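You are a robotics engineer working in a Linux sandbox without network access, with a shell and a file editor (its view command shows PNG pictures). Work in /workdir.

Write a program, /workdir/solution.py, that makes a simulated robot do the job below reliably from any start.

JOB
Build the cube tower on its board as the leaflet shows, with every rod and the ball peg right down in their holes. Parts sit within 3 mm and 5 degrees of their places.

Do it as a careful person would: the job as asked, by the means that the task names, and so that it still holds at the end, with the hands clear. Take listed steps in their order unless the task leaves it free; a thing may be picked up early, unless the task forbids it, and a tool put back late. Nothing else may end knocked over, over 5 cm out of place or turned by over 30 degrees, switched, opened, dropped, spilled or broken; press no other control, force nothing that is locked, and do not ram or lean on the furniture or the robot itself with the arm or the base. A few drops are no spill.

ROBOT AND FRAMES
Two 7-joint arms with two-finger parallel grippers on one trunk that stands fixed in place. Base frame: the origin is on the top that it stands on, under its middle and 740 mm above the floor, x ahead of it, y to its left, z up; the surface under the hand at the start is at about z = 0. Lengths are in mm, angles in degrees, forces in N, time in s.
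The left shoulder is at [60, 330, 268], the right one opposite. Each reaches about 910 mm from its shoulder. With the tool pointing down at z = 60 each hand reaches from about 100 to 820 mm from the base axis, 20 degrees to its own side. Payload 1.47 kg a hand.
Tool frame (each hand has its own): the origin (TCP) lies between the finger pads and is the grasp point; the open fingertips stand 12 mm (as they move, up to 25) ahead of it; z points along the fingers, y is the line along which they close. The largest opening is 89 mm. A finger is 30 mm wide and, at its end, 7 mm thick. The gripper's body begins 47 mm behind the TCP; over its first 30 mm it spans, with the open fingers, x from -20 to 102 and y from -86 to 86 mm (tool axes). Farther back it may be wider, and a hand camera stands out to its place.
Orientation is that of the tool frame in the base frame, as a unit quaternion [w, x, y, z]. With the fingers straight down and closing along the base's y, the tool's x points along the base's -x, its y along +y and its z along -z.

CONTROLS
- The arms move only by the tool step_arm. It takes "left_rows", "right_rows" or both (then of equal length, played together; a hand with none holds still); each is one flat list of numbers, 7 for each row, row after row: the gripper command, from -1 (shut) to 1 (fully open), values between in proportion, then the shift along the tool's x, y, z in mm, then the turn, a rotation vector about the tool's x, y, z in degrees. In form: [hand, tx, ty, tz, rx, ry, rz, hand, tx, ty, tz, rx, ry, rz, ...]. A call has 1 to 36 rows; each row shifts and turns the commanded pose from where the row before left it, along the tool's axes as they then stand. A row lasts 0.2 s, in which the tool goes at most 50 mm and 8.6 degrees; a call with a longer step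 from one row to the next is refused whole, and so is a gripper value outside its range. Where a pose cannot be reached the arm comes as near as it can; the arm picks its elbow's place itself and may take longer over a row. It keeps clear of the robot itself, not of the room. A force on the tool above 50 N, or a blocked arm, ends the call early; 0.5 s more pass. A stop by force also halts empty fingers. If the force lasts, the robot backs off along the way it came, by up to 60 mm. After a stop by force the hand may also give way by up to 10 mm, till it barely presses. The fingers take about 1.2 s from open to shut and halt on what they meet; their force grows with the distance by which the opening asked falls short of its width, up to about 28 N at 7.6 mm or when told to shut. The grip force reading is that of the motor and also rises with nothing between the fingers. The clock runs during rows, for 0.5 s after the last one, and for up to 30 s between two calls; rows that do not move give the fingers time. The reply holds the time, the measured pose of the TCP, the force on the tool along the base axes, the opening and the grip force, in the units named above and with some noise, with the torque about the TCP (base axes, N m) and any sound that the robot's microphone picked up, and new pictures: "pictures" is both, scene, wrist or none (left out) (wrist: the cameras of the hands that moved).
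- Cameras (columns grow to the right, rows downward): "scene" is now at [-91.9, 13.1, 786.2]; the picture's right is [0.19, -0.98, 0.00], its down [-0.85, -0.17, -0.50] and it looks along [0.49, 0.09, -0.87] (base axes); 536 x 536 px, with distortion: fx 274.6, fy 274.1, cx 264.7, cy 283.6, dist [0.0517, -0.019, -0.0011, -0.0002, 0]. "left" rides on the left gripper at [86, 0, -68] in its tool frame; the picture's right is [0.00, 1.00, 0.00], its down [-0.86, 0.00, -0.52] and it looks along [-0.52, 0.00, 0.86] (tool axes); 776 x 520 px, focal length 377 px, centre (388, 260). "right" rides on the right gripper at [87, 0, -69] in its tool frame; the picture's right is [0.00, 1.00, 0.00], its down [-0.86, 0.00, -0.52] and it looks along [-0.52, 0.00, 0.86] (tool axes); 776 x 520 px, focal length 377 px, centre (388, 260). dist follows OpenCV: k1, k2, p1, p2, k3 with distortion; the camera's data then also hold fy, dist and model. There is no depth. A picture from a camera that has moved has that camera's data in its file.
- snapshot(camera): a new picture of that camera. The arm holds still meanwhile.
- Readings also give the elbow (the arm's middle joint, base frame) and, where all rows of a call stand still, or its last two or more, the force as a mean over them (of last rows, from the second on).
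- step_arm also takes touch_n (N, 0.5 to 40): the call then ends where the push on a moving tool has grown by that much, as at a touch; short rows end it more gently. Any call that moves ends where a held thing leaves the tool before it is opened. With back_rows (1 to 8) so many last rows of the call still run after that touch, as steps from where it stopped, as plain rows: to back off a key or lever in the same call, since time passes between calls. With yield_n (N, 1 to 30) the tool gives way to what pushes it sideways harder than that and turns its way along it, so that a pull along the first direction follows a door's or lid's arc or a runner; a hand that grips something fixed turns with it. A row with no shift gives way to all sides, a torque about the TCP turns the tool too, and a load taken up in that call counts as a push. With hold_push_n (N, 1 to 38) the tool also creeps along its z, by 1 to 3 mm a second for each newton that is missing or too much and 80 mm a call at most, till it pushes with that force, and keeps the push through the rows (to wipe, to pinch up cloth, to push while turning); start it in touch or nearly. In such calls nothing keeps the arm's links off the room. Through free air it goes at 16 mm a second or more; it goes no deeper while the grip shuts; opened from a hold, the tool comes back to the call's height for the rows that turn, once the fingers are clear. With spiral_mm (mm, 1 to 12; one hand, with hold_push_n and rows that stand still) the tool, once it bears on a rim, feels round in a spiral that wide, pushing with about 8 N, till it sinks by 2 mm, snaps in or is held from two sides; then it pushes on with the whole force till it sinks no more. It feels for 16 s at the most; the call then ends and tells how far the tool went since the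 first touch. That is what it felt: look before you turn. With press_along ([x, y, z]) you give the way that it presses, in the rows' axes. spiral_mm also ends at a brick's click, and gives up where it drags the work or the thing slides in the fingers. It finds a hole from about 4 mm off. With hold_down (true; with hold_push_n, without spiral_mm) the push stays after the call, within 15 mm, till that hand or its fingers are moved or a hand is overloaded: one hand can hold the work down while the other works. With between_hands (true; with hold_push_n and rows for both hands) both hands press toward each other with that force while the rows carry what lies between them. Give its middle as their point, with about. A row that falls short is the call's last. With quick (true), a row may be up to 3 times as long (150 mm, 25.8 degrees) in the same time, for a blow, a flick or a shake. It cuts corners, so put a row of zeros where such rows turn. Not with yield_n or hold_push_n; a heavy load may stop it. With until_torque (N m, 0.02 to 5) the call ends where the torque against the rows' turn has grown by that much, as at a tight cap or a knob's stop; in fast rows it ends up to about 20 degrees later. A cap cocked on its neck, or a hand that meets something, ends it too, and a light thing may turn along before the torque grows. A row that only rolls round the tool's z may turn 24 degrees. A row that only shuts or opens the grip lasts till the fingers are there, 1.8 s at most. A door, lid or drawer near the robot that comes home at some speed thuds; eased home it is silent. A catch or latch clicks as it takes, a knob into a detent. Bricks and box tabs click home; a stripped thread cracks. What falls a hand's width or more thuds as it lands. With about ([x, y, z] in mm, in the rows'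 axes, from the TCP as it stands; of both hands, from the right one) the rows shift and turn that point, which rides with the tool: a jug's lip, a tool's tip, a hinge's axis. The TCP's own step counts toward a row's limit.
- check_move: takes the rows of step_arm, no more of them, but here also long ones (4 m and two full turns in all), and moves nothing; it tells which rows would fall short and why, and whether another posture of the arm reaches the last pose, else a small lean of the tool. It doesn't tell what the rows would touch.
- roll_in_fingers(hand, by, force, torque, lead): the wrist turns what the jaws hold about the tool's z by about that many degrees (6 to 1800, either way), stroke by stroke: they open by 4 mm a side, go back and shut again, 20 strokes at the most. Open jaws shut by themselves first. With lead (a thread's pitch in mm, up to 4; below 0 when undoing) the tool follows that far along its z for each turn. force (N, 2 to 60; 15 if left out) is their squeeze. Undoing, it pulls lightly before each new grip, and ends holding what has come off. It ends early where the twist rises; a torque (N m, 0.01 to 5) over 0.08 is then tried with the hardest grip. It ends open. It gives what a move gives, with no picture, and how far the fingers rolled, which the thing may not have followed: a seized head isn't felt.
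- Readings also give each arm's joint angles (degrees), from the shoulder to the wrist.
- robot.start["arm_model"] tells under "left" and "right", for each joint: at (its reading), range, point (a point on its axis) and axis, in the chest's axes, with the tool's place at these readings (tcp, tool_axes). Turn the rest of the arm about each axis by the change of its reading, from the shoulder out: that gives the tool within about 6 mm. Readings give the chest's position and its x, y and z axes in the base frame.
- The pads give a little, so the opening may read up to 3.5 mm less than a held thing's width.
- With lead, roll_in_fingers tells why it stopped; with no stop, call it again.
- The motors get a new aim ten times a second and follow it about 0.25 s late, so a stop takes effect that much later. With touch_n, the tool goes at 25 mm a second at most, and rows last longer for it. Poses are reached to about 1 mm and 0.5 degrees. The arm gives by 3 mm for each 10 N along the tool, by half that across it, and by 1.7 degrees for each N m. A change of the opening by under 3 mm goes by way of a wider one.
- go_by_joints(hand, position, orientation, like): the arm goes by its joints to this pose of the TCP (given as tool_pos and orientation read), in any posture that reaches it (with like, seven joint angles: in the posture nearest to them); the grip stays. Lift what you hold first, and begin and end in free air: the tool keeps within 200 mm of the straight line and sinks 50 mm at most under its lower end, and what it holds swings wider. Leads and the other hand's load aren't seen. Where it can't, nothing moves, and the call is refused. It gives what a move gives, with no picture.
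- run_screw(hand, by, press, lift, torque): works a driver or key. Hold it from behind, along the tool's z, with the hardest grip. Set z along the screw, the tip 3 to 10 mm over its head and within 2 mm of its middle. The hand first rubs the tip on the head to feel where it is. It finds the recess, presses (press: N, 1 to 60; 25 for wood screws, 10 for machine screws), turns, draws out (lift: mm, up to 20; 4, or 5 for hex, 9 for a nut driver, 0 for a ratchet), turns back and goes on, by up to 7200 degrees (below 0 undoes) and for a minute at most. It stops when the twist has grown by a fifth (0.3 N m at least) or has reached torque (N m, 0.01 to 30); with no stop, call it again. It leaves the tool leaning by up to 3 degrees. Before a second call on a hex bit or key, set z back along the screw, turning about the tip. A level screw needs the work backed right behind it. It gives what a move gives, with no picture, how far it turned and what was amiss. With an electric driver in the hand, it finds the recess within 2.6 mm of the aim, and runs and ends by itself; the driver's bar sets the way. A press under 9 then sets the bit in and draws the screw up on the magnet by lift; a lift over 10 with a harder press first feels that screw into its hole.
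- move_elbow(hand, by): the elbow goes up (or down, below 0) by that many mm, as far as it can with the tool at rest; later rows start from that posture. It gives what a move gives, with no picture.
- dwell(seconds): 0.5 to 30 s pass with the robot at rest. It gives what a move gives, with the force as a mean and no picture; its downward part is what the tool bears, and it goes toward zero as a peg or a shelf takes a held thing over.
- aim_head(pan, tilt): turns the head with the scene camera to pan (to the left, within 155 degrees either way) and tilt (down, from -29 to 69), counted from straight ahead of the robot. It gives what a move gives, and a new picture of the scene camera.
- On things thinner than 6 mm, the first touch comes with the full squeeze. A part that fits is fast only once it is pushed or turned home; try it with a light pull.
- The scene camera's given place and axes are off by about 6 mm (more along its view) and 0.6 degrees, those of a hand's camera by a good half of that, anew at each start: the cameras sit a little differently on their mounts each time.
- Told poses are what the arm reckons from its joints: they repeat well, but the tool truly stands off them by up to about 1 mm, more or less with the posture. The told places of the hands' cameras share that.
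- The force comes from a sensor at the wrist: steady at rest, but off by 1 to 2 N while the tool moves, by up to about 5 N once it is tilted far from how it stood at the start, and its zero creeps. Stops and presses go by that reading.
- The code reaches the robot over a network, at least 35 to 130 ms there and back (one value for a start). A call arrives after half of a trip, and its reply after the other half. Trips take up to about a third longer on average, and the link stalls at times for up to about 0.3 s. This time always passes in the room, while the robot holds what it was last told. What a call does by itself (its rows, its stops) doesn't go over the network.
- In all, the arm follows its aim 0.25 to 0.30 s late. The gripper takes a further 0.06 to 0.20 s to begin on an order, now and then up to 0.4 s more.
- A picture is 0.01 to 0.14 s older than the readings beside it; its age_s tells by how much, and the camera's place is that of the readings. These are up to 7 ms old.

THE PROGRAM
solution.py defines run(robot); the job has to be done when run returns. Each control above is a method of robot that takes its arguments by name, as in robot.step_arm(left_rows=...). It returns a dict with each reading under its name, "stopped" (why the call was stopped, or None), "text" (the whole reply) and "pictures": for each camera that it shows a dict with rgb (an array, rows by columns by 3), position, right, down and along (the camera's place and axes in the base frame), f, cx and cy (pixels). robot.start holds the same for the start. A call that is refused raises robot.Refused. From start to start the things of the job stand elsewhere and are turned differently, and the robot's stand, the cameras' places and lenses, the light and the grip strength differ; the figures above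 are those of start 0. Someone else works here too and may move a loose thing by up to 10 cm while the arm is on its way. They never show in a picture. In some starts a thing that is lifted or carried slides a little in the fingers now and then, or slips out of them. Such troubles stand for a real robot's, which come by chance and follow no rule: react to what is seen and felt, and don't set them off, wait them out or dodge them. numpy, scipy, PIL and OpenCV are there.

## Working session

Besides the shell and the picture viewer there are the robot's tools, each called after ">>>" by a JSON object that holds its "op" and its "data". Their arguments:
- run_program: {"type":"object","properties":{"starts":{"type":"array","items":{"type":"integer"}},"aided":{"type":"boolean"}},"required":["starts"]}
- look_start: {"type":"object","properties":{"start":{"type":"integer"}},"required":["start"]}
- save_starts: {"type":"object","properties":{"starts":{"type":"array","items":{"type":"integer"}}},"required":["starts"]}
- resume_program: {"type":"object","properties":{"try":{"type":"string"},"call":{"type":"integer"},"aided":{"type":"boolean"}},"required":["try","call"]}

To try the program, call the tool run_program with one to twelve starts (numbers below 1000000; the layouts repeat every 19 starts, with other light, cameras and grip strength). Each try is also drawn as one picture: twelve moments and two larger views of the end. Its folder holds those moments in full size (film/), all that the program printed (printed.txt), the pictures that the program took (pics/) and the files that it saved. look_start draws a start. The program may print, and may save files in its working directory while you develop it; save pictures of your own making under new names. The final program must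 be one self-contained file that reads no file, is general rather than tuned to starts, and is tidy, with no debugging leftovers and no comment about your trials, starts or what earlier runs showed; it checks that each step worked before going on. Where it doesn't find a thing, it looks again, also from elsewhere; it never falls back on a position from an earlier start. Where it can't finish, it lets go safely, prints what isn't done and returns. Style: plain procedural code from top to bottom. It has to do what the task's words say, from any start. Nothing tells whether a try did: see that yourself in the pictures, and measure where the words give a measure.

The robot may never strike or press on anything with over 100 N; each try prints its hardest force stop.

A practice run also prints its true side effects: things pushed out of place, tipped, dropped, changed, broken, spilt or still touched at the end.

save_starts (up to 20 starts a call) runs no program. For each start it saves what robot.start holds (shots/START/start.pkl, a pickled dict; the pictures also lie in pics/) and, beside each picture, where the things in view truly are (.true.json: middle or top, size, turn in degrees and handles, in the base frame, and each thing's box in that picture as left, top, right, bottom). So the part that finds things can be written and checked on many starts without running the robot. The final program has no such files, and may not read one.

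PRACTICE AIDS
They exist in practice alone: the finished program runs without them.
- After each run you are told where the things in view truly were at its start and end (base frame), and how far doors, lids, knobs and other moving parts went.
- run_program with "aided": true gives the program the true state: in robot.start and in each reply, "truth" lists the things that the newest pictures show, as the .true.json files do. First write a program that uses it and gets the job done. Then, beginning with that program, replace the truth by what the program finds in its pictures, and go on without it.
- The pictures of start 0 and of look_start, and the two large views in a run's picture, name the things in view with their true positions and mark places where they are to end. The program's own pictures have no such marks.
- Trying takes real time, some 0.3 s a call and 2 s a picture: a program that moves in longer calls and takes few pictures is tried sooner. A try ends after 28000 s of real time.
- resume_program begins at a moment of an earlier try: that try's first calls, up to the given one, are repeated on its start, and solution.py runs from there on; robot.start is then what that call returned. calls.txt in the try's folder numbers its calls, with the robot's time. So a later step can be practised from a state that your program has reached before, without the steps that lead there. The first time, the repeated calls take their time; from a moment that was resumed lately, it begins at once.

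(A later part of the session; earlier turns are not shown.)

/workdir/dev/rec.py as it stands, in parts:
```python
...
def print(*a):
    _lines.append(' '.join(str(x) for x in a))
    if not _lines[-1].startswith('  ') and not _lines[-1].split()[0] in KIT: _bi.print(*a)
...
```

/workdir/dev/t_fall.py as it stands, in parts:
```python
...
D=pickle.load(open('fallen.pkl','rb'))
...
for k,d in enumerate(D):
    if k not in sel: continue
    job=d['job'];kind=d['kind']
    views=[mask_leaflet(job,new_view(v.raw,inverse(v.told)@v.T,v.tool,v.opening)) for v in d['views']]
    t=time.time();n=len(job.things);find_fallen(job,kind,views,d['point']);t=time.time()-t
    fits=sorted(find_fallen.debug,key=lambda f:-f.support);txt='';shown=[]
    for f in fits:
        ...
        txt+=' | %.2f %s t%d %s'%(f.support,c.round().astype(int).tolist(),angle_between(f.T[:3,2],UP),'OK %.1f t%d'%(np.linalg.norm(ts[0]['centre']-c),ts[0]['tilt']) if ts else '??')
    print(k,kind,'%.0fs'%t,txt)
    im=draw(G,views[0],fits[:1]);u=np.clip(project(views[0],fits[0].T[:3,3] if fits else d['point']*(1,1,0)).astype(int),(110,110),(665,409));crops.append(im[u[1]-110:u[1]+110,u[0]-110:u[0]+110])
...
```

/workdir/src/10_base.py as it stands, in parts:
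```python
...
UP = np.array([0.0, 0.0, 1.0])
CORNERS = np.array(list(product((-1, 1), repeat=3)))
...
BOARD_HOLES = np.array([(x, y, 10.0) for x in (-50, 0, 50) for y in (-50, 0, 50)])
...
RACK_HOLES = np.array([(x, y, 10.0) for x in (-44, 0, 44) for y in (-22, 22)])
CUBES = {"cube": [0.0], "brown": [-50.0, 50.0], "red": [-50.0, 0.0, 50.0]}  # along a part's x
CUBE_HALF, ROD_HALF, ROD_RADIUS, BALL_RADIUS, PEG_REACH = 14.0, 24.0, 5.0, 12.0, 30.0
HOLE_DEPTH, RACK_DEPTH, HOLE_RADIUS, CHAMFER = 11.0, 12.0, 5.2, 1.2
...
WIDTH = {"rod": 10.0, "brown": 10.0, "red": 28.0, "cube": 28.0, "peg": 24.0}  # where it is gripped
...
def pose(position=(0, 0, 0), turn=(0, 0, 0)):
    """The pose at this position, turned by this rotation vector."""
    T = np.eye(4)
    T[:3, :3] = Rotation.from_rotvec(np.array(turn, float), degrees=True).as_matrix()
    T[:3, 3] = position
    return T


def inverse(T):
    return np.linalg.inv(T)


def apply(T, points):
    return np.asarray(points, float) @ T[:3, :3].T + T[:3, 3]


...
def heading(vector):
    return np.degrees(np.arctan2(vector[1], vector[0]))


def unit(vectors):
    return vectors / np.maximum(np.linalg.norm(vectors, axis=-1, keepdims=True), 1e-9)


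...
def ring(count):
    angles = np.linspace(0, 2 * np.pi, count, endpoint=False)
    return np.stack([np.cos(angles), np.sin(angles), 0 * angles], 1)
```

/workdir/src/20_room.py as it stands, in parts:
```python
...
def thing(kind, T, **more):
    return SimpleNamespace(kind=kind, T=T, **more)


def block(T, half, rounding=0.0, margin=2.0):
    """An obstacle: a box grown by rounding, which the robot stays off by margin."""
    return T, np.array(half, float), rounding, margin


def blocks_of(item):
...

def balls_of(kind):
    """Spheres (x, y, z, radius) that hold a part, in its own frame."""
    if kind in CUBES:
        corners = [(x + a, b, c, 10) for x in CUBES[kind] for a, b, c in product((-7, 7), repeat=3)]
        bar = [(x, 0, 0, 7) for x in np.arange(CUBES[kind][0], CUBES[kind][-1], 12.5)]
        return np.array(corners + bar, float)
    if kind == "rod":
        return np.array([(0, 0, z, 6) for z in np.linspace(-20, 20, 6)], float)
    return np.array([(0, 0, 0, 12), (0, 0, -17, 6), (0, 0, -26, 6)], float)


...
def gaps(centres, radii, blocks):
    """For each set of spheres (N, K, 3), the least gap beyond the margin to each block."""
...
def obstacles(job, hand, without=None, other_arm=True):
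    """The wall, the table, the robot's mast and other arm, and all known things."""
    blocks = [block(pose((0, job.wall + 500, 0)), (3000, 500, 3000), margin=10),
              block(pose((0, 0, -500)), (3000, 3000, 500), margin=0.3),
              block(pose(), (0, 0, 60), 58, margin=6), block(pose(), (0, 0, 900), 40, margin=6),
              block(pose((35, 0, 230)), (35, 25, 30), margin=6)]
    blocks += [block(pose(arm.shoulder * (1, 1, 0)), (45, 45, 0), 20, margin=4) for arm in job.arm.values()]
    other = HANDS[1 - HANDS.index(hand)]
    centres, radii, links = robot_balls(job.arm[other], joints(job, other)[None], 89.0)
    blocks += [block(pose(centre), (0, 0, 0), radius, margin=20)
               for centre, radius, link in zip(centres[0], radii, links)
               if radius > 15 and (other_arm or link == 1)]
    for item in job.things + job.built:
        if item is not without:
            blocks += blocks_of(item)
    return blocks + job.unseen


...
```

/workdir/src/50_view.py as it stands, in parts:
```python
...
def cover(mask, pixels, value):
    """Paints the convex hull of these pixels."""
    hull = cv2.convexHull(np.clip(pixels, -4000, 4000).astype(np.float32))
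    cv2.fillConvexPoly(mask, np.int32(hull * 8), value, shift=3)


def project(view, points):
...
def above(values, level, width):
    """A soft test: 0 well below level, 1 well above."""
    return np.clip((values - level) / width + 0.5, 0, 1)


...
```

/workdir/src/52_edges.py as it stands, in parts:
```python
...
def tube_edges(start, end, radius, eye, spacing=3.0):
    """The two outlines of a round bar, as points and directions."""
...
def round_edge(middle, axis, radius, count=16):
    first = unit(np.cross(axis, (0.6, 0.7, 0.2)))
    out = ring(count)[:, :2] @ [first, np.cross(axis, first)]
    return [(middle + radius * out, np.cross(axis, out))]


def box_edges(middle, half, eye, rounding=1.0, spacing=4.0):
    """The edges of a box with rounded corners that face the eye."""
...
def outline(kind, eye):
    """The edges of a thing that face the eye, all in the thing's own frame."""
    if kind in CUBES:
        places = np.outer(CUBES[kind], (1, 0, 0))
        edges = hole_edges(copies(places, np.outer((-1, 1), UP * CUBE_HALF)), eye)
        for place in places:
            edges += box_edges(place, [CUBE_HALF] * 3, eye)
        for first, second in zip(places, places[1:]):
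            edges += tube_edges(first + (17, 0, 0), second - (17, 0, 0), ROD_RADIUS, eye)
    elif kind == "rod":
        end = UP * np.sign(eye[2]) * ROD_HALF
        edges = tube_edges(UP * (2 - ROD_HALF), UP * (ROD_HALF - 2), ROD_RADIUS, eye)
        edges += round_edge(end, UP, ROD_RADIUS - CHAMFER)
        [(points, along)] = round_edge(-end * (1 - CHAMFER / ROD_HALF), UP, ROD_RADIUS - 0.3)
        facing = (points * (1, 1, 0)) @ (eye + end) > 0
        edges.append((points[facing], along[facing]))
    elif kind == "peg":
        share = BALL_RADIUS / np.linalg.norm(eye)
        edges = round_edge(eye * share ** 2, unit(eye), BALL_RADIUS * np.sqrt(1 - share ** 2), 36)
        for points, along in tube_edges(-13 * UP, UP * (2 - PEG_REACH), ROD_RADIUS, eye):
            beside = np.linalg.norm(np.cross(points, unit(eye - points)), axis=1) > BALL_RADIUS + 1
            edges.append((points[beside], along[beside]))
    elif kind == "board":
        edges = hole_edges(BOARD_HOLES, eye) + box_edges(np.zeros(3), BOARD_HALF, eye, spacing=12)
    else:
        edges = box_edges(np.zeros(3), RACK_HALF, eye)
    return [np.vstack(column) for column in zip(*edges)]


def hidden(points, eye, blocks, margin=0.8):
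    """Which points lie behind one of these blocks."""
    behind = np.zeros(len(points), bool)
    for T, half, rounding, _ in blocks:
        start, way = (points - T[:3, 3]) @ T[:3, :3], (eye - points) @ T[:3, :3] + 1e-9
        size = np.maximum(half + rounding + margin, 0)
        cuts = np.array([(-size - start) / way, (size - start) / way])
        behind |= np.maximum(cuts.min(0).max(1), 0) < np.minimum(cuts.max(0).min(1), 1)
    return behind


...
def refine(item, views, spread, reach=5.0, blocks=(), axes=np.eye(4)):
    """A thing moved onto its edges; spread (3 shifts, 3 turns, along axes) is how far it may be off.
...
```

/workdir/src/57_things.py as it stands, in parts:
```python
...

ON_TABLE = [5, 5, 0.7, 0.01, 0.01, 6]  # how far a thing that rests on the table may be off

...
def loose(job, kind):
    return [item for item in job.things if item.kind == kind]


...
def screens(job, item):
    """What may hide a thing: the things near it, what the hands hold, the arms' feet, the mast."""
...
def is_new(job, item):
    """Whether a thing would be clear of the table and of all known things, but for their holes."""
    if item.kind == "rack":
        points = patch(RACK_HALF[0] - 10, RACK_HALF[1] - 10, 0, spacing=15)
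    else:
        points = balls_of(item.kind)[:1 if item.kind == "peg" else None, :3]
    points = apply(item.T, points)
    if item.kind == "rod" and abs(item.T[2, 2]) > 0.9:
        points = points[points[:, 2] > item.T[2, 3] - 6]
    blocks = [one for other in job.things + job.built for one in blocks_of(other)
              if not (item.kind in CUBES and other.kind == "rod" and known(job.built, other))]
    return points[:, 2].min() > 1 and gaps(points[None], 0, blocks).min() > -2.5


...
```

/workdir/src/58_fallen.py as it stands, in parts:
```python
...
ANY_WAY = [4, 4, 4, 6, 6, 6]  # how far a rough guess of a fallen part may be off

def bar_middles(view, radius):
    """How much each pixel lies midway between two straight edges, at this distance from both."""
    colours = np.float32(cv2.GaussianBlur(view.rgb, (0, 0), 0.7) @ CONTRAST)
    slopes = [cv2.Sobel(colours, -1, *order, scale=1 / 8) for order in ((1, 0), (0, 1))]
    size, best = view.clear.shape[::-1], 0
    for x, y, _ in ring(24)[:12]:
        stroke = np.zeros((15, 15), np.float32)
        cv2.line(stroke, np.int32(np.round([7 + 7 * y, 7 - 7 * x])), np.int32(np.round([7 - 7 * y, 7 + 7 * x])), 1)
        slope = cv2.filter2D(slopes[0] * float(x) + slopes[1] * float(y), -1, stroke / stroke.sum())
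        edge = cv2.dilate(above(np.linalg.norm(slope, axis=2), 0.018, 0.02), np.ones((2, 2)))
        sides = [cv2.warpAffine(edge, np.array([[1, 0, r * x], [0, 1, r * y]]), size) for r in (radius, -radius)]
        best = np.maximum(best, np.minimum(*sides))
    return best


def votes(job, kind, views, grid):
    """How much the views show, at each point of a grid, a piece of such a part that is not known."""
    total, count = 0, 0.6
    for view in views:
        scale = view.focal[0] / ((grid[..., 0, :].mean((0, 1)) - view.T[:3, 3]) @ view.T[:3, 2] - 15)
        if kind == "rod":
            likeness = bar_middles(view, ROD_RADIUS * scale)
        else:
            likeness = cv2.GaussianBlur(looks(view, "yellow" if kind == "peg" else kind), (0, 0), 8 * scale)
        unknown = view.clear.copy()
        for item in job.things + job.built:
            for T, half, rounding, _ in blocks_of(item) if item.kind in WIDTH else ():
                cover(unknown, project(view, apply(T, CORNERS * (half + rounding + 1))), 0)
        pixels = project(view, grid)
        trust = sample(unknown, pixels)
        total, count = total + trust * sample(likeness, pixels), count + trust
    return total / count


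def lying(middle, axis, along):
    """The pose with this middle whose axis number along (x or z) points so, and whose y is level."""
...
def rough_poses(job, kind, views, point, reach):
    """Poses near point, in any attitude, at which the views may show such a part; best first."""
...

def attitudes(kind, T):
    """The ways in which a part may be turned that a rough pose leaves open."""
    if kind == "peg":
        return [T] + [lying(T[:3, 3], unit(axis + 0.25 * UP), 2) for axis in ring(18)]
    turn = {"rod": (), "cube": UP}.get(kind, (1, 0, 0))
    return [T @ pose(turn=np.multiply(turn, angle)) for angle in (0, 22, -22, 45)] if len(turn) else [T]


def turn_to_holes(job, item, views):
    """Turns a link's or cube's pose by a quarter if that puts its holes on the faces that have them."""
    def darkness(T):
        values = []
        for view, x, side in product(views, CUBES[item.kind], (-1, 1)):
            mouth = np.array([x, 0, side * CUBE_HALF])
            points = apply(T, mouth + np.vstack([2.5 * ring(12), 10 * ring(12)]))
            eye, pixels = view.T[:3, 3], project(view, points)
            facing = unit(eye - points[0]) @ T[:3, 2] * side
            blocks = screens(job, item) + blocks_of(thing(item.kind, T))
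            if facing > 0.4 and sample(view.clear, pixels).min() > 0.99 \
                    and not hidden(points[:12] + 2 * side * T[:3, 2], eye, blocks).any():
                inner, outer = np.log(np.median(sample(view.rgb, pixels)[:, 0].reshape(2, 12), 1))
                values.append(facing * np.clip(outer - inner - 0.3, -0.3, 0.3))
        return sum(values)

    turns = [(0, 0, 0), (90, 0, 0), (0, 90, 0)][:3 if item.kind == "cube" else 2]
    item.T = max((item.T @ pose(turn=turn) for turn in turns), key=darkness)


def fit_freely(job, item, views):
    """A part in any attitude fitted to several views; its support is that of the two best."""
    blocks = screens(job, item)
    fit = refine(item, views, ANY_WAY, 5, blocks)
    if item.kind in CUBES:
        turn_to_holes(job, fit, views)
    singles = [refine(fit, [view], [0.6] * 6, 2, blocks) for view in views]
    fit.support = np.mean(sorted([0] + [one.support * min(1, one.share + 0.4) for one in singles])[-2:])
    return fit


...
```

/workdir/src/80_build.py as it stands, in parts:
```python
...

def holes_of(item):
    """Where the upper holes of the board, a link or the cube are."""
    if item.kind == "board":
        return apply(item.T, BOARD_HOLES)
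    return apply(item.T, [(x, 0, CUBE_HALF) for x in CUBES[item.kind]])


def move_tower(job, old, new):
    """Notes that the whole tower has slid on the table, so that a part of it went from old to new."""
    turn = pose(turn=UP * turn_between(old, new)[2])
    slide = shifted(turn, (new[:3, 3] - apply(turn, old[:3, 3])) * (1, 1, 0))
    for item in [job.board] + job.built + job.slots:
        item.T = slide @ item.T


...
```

```bash
cd /workdir; python3 - <<'E'
p='src/58_fallen.py';s=open(p).read()
a=s.index('def attitudes');b=s.index('def turn_to_holes')
s=s[:a]+'''def resting_poses(job, kind, T):
    """Poses near T in which a part would rest level: on the table, on a thing or in a hole."""
    floors, poses, middle = [0.0], [], T[:3, 3]
    reach = PEG_REACH if kind == "peg" else ROD_HALF
    for item in job.things + job.built:
        if item.kind in CUBES or item.kind in ("board", "rack"):
            floors += [place[2, 3] + half[2] for place, half, _, _ in blocks_of(item)
                       if (np.abs(apply(inverse(place), middle)) < half)[:2].all()]
            depth = RACK_DEPTH if item.kind == "rack" else HOLE_DEPTH
            poses += [pose(hole + UP * (reach - depth)) for hole in holes_of(item)
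                      if kind not in CUBES and np.linalg.norm((hole - middle)[:2]) < 6]
    for floor in floors:
        foot = np.array([*middle[:2], floor])
        if kind in CUBES:
            poses += [pose(foot + UP * CUBE_HALF, UP * (heading(T[:3, 0]) + yaw))
                      for yaw in ((0, 30, 60) if kind == "cube" else (0,))]
        elif kind == "rod" and abs(T[2, 2]) < 0.9:
            poses.append(lying(foot + UP * ROD_RADIUS, unit(T[:3, 2] * (1, 1, 0)), 2))
        else:
            poses.append(pose(foot + UP * reach))
        if kind == "peg":
            poses += [lying(foot + UP * BALL_RADIUS, unit(axis + 0.25 * UP), 2) for axis in ring(18)]
    return [place for place in poses if abs(place[2, 3] - middle[2]) < (25 if kind == "rod" else 9)]


def askew_poses(kind, T):
    """The ways in which a part may be turned that a rough pose leaves open."""
    if kind == "peg":
        return [T] + [lying(T[:3, 3], unit(axis + UP), 2) for axis in ring(8)]
    turn = {"rod": (0, 0, 0), "cube": UP}.get(kind, (1, 0, 0))
    return [T @ pose(turn=np.multiply(turn, angle)) for angle in (0, 30, -30)[:1 if kind == "rod" else 3]]


'''+s[b:]
a=s.index('def fit_freely')
s=s[:a]+'''def fit_fallen(job, item, views, level):
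    """A part fitted to several views, resting level or askew; its support is that of the two best."""
    blocks = screens(job, item)
    fit = refine(item, views, LEVEL if level else ANY_WAY, 5, blocks)
    if item.kind in CUBES:
        turn_to_holes(job, fit, views)
    singles = [refine(fit, [view], [0.6] * 6, 2, blocks) for view in views]
    fit.support = np.mean(sorted([0] + [one.support * min(1, one.share + 0.4) for one in singles])[-2:])
    fit.support -= 0 if level else 0.1
    fit.askew = not level
    return fit


def find_fallen(job, kind, views, point, reach=170.0):
    """Adds a part of this kind that several views show near point, however it lies."""
    fits = []
    for rough in rough_poses(job, kind, views, point, reach):
        for poses, level in ((resting_poses(job, kind, rough), True), (askew_poses(kind, rough), False)):
            fits += [fit_fallen(job, thing(kind, T), views, level) for T in poses]
    fits = [fit for fit in fits if is_new(job, fit)]
    find_fallen.debug = fits
    best = max(fits, key=lambda fit: fit.support, default=None)
    if best is not None and best.support > 0.55:
        job.things.append(best)
'''
s=s.replace('''        if kind == "rod":
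            likeness = bar_middles(view, ROD_RADIUS * scale)
''','''        if kind == "rod":
            likeness = bar_middles(view, ROD_RADIUS * scale, plain_edges(job, view))
''').replace('def bar_middles(view, radius):','''def plain_edges(job, view):
    """A mask that is 0 along the edges of the board and the racks, and 1 elsewhere."""
    mask = np.ones_like(view.clear)
    for item in [job.board] + loose(job, "rack"):
        half = blocks_of(item)[0][1]
        for points, _ in box_edges(np.zeros(3), half, apply(inverse(item.T), view.T[:3, 3])):
            pixels = np.clip(project(view, apply(item.T, points)), -4000, 4000)
            cv2.polylines(mask, [np.int32(pixels)], False, 0, 6)
    return mask


def bar_middles(view, radius, mask):''').replace("cv2.dilate(above(np.linalg.norm(slope, axis=2), 0.018, 0.02), np","cv2.dilate(mask * above(np.linalg.norm(slope, axis=2), 0.018, 0.02), np")
s=s.replace('''        for item in job.things + job.built:
            for T, half, rounding, _ in blocks_of(item) if item.kind in WIDTH else ():
                cover(unknown, project(view, apply(T, CORNERS * (half + rounding + 1))), 0)
''','''        for T, half, rounding, _ in blocks:
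            cover(unknown, project(view, apply(T, CORNERS * (half + rounding + 1))), 0)
''').replace('''    total, count = 0, 0.6
''','''    total, count = 0, 0.6
    blocks = [one for item in job.things + job.built if item.kind in WIDTH for one in blocks_of(item)]
    blocks += [block(pose(arm.shoulder * (1, 1, 0)), (55, 55, 10)) for arm in job.arm.values()]
''')
open(p,'w').write(s)
p='src/57_things.py';s=open(p).read()
s=s.replace('ON_TABLE = [5, 5, 0.7, 0.01, 0.01, 6]  # how far a thing that rests on the table may be off','LEVEL = [5, 5, 0.7, 0.01, 0.01, 6]  # how far a thing that rests level may be off').replace('ON_TABLE','LEVEL')
s=s.replace("return points[:, 2].min() > 1 and gaps(points[None], 0, blocks).min() > -2.5","return points[:, 2].min() > 2 and gaps(points[None], 0, blocks).min() > 0")
open(p,'w').write(s)
p='src/80_build.py';s=open(p).read()
a=s.index('def holes_of');b=s.index('def move_tower')
s=s[:a]+s[b:];s=s.replace('ON_TABLE','LEVEL')
open(p,'w').write(s)
p='src/20_room.py';s=open(p).read()
s=s.replace('def balls_of','''def holes_of(item):
    """Where the upper holes of the board, a rack, a link or the cube are."""
    if item.kind in CUBES:
        return apply(item.T, [(x, 0, np.sign(item.T[2, 2]) * CUBE_HALF) for x in CUBES[item.kind]])
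    return apply(item.T, BOARD_HOLES if item.kind == "board" else RACK_HOLES)


def balls_of''').replace("radius, margin=20)","radius, margin=28)")
open(p,'w').write(s)
p='src/52_edges.py';s=open(p).read()
s=s.replace('''        edges = tube_edges(UP * (2 - ROD_HALF), UP * (ROD_HALF - 2), ROD_RADIUS, eye)
        edges += round_edge(end, UP, ROD_RADIUS - CHAMFER)
''','''        edges = tube_edges(UP * (2 - ROD_HALF), UP * (ROD_HALF - 2), ROD_RADIUS, eye, 4)
        edges += round_edge(end, UP, ROD_RADIUS - CHAMFER / 2, 28)
''')
open(p,'w').write(s)
E
cd dev; python3 - <<'E'
s=open('t_fall.py').read()
s=s.replace("    t=time.time();n=","""    for e in D[:k]:
        if e['run']==d['run']:
            for f in found.get(e['call'],[]):
                c=apply(f.T,(0,0,-9*(f.kind=='peg')))
                if is_new(job,f): job.things.append(f)
    t=time.time();n=""").replace("    fits=sorted(","    found[d['call']]=job.things[n:]\n    fits=sorted(").replace("    if k not in sel: continue","    if k and D[k-1]['run']!=d['run']: found={}\n    if k not in sel: continue").replace("    print(k,kind,","    if kind in ('rod','peg') or 'OK' not in txt[:40]: print(k,kind,")
open('t_fall.py','w').write(s)
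E
python3 t_fall.py
```

```text
0 rod 4s  | 0.79 [322, -39, 43] t0 OK 1.8 t0 | 0.46 [283, 18, 32] t0 ?? | 0.42 [382, 19, 45] t0 ??
1 rod 4s  | 0.71 [327, 5, 43] t0 OK 0.8 t0 | 0.49 [383, 68, 32] t0 ?? | 0.47 [385, -32, 33] t0 ??
2 rod 4s  | 0.70 [331, 86, 43] t0 OK 1.4 t0 | 0.45 [284, 20, 33] t0 ?? | 0.39 [284, 20, 43] t0 ??
6 peg 3s  | 0.95 [356, -101, 10] t75 ?? | 0.39 [356, -108, 21] t0 ??
10 rod 4s  | 0.70 [331, -68, 43] t0 OK 1.0 t0 | 0.47 [383, -130, 33] t0 ?? | 0.42 [386, -31, 44] t0 ??
11 rod 4s  | 0.70 [300, -237, 27] t0 OK 4.6 t0 | 0.51 [293, -323, 32] t7 ?? | 0.47 [299, -235, 46] t0 ??
12 rod 4s  | 0.71 [257, 67, 32] t0 OK 1.4 t0 | 0.37 [257, 66, 43] t0 ?? | 0.29 [257, 66, 55] t2 ??
14 rod 6s  | 0.69 [327, -95, 43] t0 OK 1.0 t0 | 0.46 [325, -96, 55] t5 ?? | 0.46 [384, -31, 32] t0 ??
16 rod 7s  | 0.88 [343, -183, 5] t90 OK 0.6 t90 | 0.45 [284, -130, 44] t0 ?? | 0.37 [384, -131, 43] t0 ??
17 cube 2s  | 0.86 [369, 134, 13] t0 ?? | 0.41 [368, 133, 40] t95 ?? | 0.24 [372, 132, 52] t88 ??
18 rod 4s  | 0.59 [352, 111, 12] t77 OK 4.4 t119 | 0.45 [346, 113, 17] t62 OK 3.8 t119 | 0.33 [302, 58, 23] t0 ??
19 peg 3s  | 0.80 [373, -212, 9] t75 ?? | 0.47 [376, -218, 20] t0 ??
21 rod 4s  | 0.62 [310, 102, 31] t0 ?? | 0.51 [310, 102, 42] t0 ?? | 0.42 [308, 90, 25] t0 ??
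22 red 3s 
23 rod 4s  | 0.76 [247, -280, 42] t0 ?? | 0.58 [245, -280, 32] t0 OK 1.8 t0 | 0.48 [281, -354, 47] t10 ??
24 rod 5s  | 0.65 [244, -38, 5] t89 ?? | 0.54 [258, -37, 5] t90 ?? | 0.51 [233, -38, 5] t90 ??
25 rod 6s  | 0.77 [271, -118, 43] t0 OK 0.8 t0 | 0.45 [332, -78, 33] t0 ?? | 0.37 [232, -78, 33] t0 ??
27 rod 4s  | 0.65 [103, -197, 4] t90 OK 7.3 t90 | 0.27 [204, -295, 32] t0 ?? | 0.25 [101, -210, 5] t90 ??
29 rod 6s  | 0.61 [269, -190, 44] t0 OK 0.9 t0 | 0.44 [286, -130, 44] t0 ?? | 0.42 [284, -180, 25] t0 ??
30 cube 2s  | 0.94 [333, 110, 13] t89 ?? | 0.33 [333, 112, 34] t92 ?? | 0.32 [332, 110, 23] t87 ??
31 rod 6s  | 0.54 [254, -134, 25] t90 OK 6.5 t90 | 0.51 [286, -130, 43] t0 ?? | 0.48 [284, -179, 34] t0 ??
32 peg 5s  | 0.90 [233, -354, 35] t3 ?? | 0.40 [232, -363, 30] t75 ?? | 0.33 [232, -366, 57] t44 ??
34 rod 4s  | 0.87 [258, -137, 26] t90 OK 1.6 t90 | 0.72 [150, -53, 31] t10 OK 1.2 t11 | 0.58 [153, -50, 44] t0 ??
36 rod 4s  | 0.82 [330, -183, 24] t0 OK 0.6 t0 | 0.43 [386, -132, 33] t0 ?? | 0.41 [285, -128, 32] t0 ??
37 rod 5s  | 0.82 [360, -189, 25] t0 OK 0.8 t0 | 0.48 [372, -237, 31] t0 ?? | 0.42 [333, -129, 33] t0 ??
38 rod 6s  | 0.62 [337, -64, 44] t0 OK 0.5 t0 | 0.43 [383, -129, 33] t0 ?? | 0.34 [387, -29, 44] t0 ??
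39 rod 7s  | 0.50 [359, -17, 43] t0 OK 0.6 t0 | 0.38 [358, -17, 56] t6 ?? | 0.32 [388, -79, 33] t0 ??
41 rod 8s  | 0.66 [327, -156, 43] t0 OK 1.1 t0 | 0.65 [370, -234, 33] t0 ?? | 0.52 [385, -128, 32] t0 ??
42 cube 2s  | 0.87 [369, 80, 35] t0 ?? | 0.42 [370, 80, 66] t86 ??
43 rod 8s  | 0.56 [373, -234, 42] t0 ?? | 0.52 [372, -235, 32] t0 ?? | 0.39 [384, -121, 44] t0 ??
44 peg 5s  | 0.78 [336, -103, 40] t0 ?? | 0.54 [333, -105, 30] t0 ?? | 0.31 [341, -104, 15] t44 ??
45 rod 4s  | 0.69 [355, 128, 28] t0 OK 4.3 t0 | 0.63 [354, 127, 41] t0 ?? | 0.36 [394, 79, 32] t0 ??
```

```bash
cd /workdir; ls; wc -l src/*; ls dev runs; cat src/10_base.py src/20_room.py
```

```text
dev
pics
runs
shots
solution.py
src
start0
v
  114 src/10_base.py
  121 src/20_room.py
  189 src/30_arm.py
  132 src/40_move.py
  112 src/50_view.py
  153 src/52_edges.py
  123 src/55_match.py
  160 src/57_things.py
  165 src/58_fallen.py
  121 src/60_start.py
   85 src/70_grasp.py
  206 src/80_build.py
 1681 total
dev:
build.py
cal.pkl
dbg.py
exp1.py
exp2.py
exp3.py
exp4.py
fake.py
fallen.pkl
kin0.py
layouts.pkl
lib.py
mk_fallen.py
mont.py
ortho0.py
rec.py
show.py
t1.py
t_30.py
t_33.py
t_47.py
t_cal.py
t_det.py
t_drop.py
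t_fake.py
t_fall.py
t_fing.py
t_h.py
t_j.py
t_known.py
t_leaf0.py
t_leaf1.py
t_occ.py
t_plan.py
t_scene.py
t_slide.py
t_v.py
t_wall.py

runs:
002_start14
003_start2
004_start2
005_start0
005_start1
005_start15
005_start5
006_start20
006_start21
006_start22
006_start23
006_start25
006_start26
006_start27
006_start28
007_start29
007_start30
008_start31
008_start32
008_start33
008_start35
008_start36
008_start37
009_start38
009_start41
009_start44
009_start47
"""Builds the cube tower of the leaflet on its board, with two arms and their hand cameras.

Lengths are in mm, angles in degrees, forces in N. A pose is a 4 x 4 matrix in the base frame.
"""
from itertools import product
from types import SimpleNamespace

import cv2
import numpy as np
from scipy.optimize import least_squares
from scipy.spatial.transform import Rotation

# ---------------------------------------------------------------- the kit and the leaflet

HANDS = ("left", "right")
SIDE = {"left": 1, "right": -1}
UP = np.array([0.0, 0.0, 1.0])
CORNERS = np.array(list(product((-1, 1), repeat=3)))
CONTRAST = np.array([[0.33, 0.33, 0.33], [1.5, -1.5, 0], [0, 1.5, -1.5]]).T  # light and two hues

BOARD_HALF = np.array([90.0, 90.0, 10.0])
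BOARD_HOLES = np.array([(x, y, 10.0) for x in (-50, 0, 50) for y in (-50, 0, 50)])
RACK_HALF = np.array([66.0, 40.0, 10.0])
RACK_HOLES = np.array([(x, y, 10.0) for x in (-44, 0, 44) for y in (-22, 22)])
CUBES = {"cube": [0.0], "brown": [-50.0, 50.0], "red": [-50.0, 0.0, 50.0]}  # along a part's x
CUBE_HALF, ROD_HALF, ROD_RADIUS, BALL_RADIUS, PEG_REACH = 14.0, 24.0, 5.0, 12.0, 30.0
HOLE_DEPTH, RACK_DEPTH, HOLE_RADIUS, CHAMFER = 11.0, 12.0, 5.2, 1.2
LEAFLET_WIDTH, LEAFLET_HEIGHT, LEAFLET_SLOPE = 420.0, 300.0, 60.0
LEAFLET_COLUMNS, LEAFLET_ROWS = np.linspace(-202, 202, 5), np.linspace(6, 270, 4)  # its grid

# The leaflet's steps: the part, its places (x, y) on the board, the height of its middle (of
# the peg: its ball's) above the table, and the direction of a link.
STEPS = [
    ("rod", [(50, 50), (50, -50), (-50, 50), (-50, -50)], 33.0, 0),
    ("brown", [(50, 0), (-50, 0)], 60.0, 90),
    ("rod", [(50, 50), (50, -50), (-50, 50), (-50, -50)], 87.0, 0),
    ("red", [(0, 50), (0, -50)], 114.0, 0),
    ("rod", [(0, 50), (0, -50)], 141.0, 0),
    ("red", [(0, 0)], 168.0, 90),
    ("rod", [(0, 0)], 195.0, 0),
    ("cube", [(0, 0)], 222.0, 0),
    ("peg", [(0, 0)], 255.0, 0),
]
HOVER = 58.0  # how high over a grasp the hand stops to look
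KIT = {"rack": 2, "red": 3, "brown": 2, "cube": 1, "peg": 1, "rod": 11}
WIDTH = {"rod": 10.0, "brown": 10.0, "red": 28.0, "cube": 28.0, "peg": 24.0}  # where it is gripped
NAMES = {"rod": "rod", "brown": "brown link", "red": "red link", "cube": "cube", "peg": "ball peg"}


class Trouble(Exception):
    """A step that did not work and may be tried again."""


# ---------------------------------------------------------------- geometry

def pose(position=(0, 0, 0), turn=(0, 0, 0)):
    """The pose at this position, turned by this rotation vector."""
    T = np.eye(4)
    T[:3, :3] = Rotation.from_rotvec(np.array(turn, float), degrees=True).as_matrix()
    T[:3, 3] = position
    return T


def inverse(T):
    return np.linalg.inv(T)


def apply(T, points):
    return np.asarray(points, float) @ T[:3, :3].T + T[:3, 3]


def shifted(T, by):
    return pose(by) @ T


def turn_between(A, B):
    """The rotation vector, in the base axes, that turns pose A to pose B."""
    turn = B[..., :3, :3] @ np.swapaxes(A[..., :3, :3], -1, -2)
    return Rotation.from_matrix(turn).as_rotvec(degrees=True)


def between(A, B, share):
    """The pose this share of the straight way from A to B."""
    T = pose(turn=turn_between(A, B) * share) @ A
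    T[:3, 3] = A[:3, 3] + (B[:3, 3] - A[:3, 3]) * share
    return T


def distance(A, B):
    return np.linalg.norm(A[:3, 3] - B[:3, 3])


def heading(vector):
    return np.degrees(np.arctan2(vector[1], vector[0]))


def unit(vectors):
    return vectors / np.maximum(np.linalg.norm(vectors, axis=-1, keepdims=True), 1e-9)


def angle_between(a, b):
    return np.degrees(np.arccos(np.clip(unit(a) @ unit(b), -1, 1)))


def pointing_down(position, yaw, lean=0.0):
    """A tool pose with the camera's side toward yaw; a lean above 0 lowers the camera."""
    return pose(position, (0, 0, yaw)) @ pose(turn=(180, 0, 0)) @ pose(turn=(0, -lean, 0))


def ring(count):
    angles = np.linspace(0, 2 * np.pi, count, endpoint=False)
    return np.stack([np.cos(angles), np.sin(angles), 0 * angles], 1)


# ---------------------------------------------------------------- shapes, for keeping clear

SHEET = pose((0, 0, 3), (LEAFLET_SLOPE, 0, 0))  # from the middle of the leaflet's front edge


def thing(kind, T, **more):
    return SimpleNamespace(kind=kind, T=T, **more)


def block(T, half, rounding=0.0, margin=2.0):
    """An obstacle: a box grown by rounding, which the robot stays off by margin."""
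    return T, np.array(half, float), rounding, margin


def blocks_of(item):
    kind, T = item.kind, item.T
    if kind in CUBES:
        bar = block(T, (CUBES[kind][-1], 0, 0), ROD_RADIUS)
        return [block(T @ pose((x, 0, 0)), [CUBE_HALF] * 3) for x in CUBES[kind]] + [bar]
    if kind == "rod":
        return [block(T, (1.5, 1.5, ROD_HALF - 3.5), 3.5)]
    if kind == "peg":
        return [block(T, (0, 0, 0), BALL_RADIUS), block(T @ pose((0, 0, -15)), (0, 0, 10), 5)]
    if kind == "leaflet":
        sheet = T @ SHEET @ pose((0, LEAFLET_HEIGHT / 2, -10))
        return [block(sheet, (LEAFLET_WIDTH / 2, LEAFLET_HEIGHT / 2, 10), margin=6),
                block(T @ pose((0, 135, 0)), (LEAFLET_WIDTH / 2, 65, 100), margin=6),
                block(T @ pose((0, 690, 0)), (2000, 500, 2000), margin=0)]
    return [block(T, BOARD_HALF if kind == "board" else RACK_HALF, margin=0.5)]


def holes_of(item):
    """Where the upper holes of the board, a rack, a link or the cube are."""
    if item.kind in CUBES:
        return apply(item.T, [(x, 0, np.sign(item.T[2, 2]) * CUBE_HALF) for x in CUBES[item.kind]])
    return apply(item.T, BOARD_HOLES if item.kind == "board" else RACK_HOLES)


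def balls_of(kind):
    """Spheres (x, y, z, radius) that hold a part, in its own frame."""
    if kind in CUBES:
        corners = [(x + a, b, c, 10) for x in CUBES[kind] for a, b, c in product((-7, 7), repeat=3)]
        bar = [(x, 0, 0, 7) for x in np.arange(CUBES[kind][0], CUBES[kind][-1], 12.5)]
        return np.array(corners + bar, float)
    if kind == "rod":
        return np.array([(0, 0, z, 6) for z in np.linspace(-20, 20, 6)], float)
    return np.array([(0, 0, 0, 12), (0, 0, -17, 6), (0, 0, -26, 6)], float)


def fingertip(opening):
    """How far the fingertips stand ahead of the TCP."""
    return np.sqrt(55.0 ** 2 - (opening / 2 - 8.0) ** 2) - 30.0


def finger_balls(opening):
    """Spheres that hold the two fingers, in the tool frame."""
    tip, balls = fingertip(opening), []
    for back, out, radius, xs in ((3.5, 3.7, 3.5, (-11.5, -4, 4, 11.5)), (11, 4, 4, (-11, 0, 11)),
                                  (20, 4.5, 4.5, (-11, 0, 11)), (31, 6.5, 6.5, (-9, 0, 9)),
                                  (43, 8, 8, (-8, 8)), (55, 14, 13, (-6, 6)),
                                  (65, 27, 16, (-5, 5))):
        balls += [(x, s * (opening / 2 + out), tip - back, radius) for x in xs for s in (1, -1)]
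    return np.array(balls)


def hand_balls(opening, load=None):
    """Spheres that hold the gripper, its camera and what it carries, in the tool frame."""
    body = [(0, y, -72, 27) for y in (-35, 0, 35)] + [(0, y, -108, 38) for y in (-18, 18)]
    camera = [(x, y, z, 17) for x, z in ((88, -62), (70, -68), (80, -90)) for y in (-11, 11)]
    balls = [finger_balls(opening), body, camera, [(52, 0, -112, 22), (0, 0, -150, 46)]]
    if load is not None:
        own = balls_of(load.kind)
        balls.append(np.c_[apply(load.T, own[:, :3]), own[:, 3]])
    return np.vstack(balls)


# Spheres that hold an arm at zero angles: link, x, y (outward) and z from the shoulder, radius.
ARM_BALLS = np.array([
    (1, 0, 0, -210, 52), (1, 0, 0, -140, 50), (1, 0, 0, -70, 50), (1, 0, 0, 0, 54),
    (2, 0, -70, 0, 50), (2, 0, -72, 65, 48), (2, 0, -70, 125, 48), (2, 0, 0, 170, 52),
    (3, 15, 0, 230, 50), (3, 52, 0, 293, 54),
    (4, 52, 72, 293, 50), (4, 10, 72, 335, 50), (4, -25, 65, 380, 48), (4, -25, 0, 410, 52),
    (5, -25, 0, 480, 48), (5, -25, 40, 560, 42), (5, -25, 60, 635, 42),
    (6, -25, 0, 635, 45), (6, -101, 0, 635, 50), (6, -101, 0, 690, 47)], float)


def gaps(centres, radii, blocks):
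    """For each set of spheres (N, K, 3), the least gap beyond the margin to each block."""
    least = np.empty((len(centres), len(blocks)))
    for k, (T, half, rounding, margin) in enumerate(blocks):
        out = np.abs((centres - T[:3, 3]) @ T[:3, :3]) - half
        apart = np.linalg.norm(np.maximum(out, 0), axis=-1) + np.minimum(out.max(-1), 0)
        least[:, k] = (apart - radii).min(1) - rounding - margin
    return least


def obstacles(job, hand, without=None, other_arm=True):
    """The wall, the table, the robot's mast and other arm, and all known things."""
    blocks = [block(pose((0, job.wall + 500, 0)), (3000, 500, 3000), margin=10),
              block(pose((0, 0, -500)), (3000, 3000, 500), margin=0.3),
              block(pose(), (0, 0, 60), 58, margin=6), block(pose(), (0, 0, 900), 40, margin=6),
              block(pose((35, 0, 230)), (35, 25, 30), margin=6)]
    blocks += [block(pose(arm.shoulder * (1, 1, 0)), (45, 45, 0), 20, margin=4) for arm in job.arm.values()]
    other = HANDS[1 - HANDS.index(hand)]
    centres, radii, links = robot_balls(job.arm[other], joints(job, other)[None], 89.0)
    blocks += [block(pose(centre), (0, 0, 0), radius, margin=28)
               for centre, radius, link in zip(centres[0], radii, links)
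               if radius > 15 and (other_arm or link == 1)]
    for item in job.things + job.built:
        if item is not without:
            blocks += blocks_of(item)
    return blocks + job.unseen


def hand_gaps(poses, opening, blocks, load=None):
    """For each tool pose, the least gap between the hand and each block."""
    balls = hand_balls(opening, load)
    centres = balls[:, :3] @ np.swapaxes(poses[:, :3, :3], 1, 2) + poses[:, None, :3, 3]
    return gaps(centres, balls[:, 3], blocks)
```

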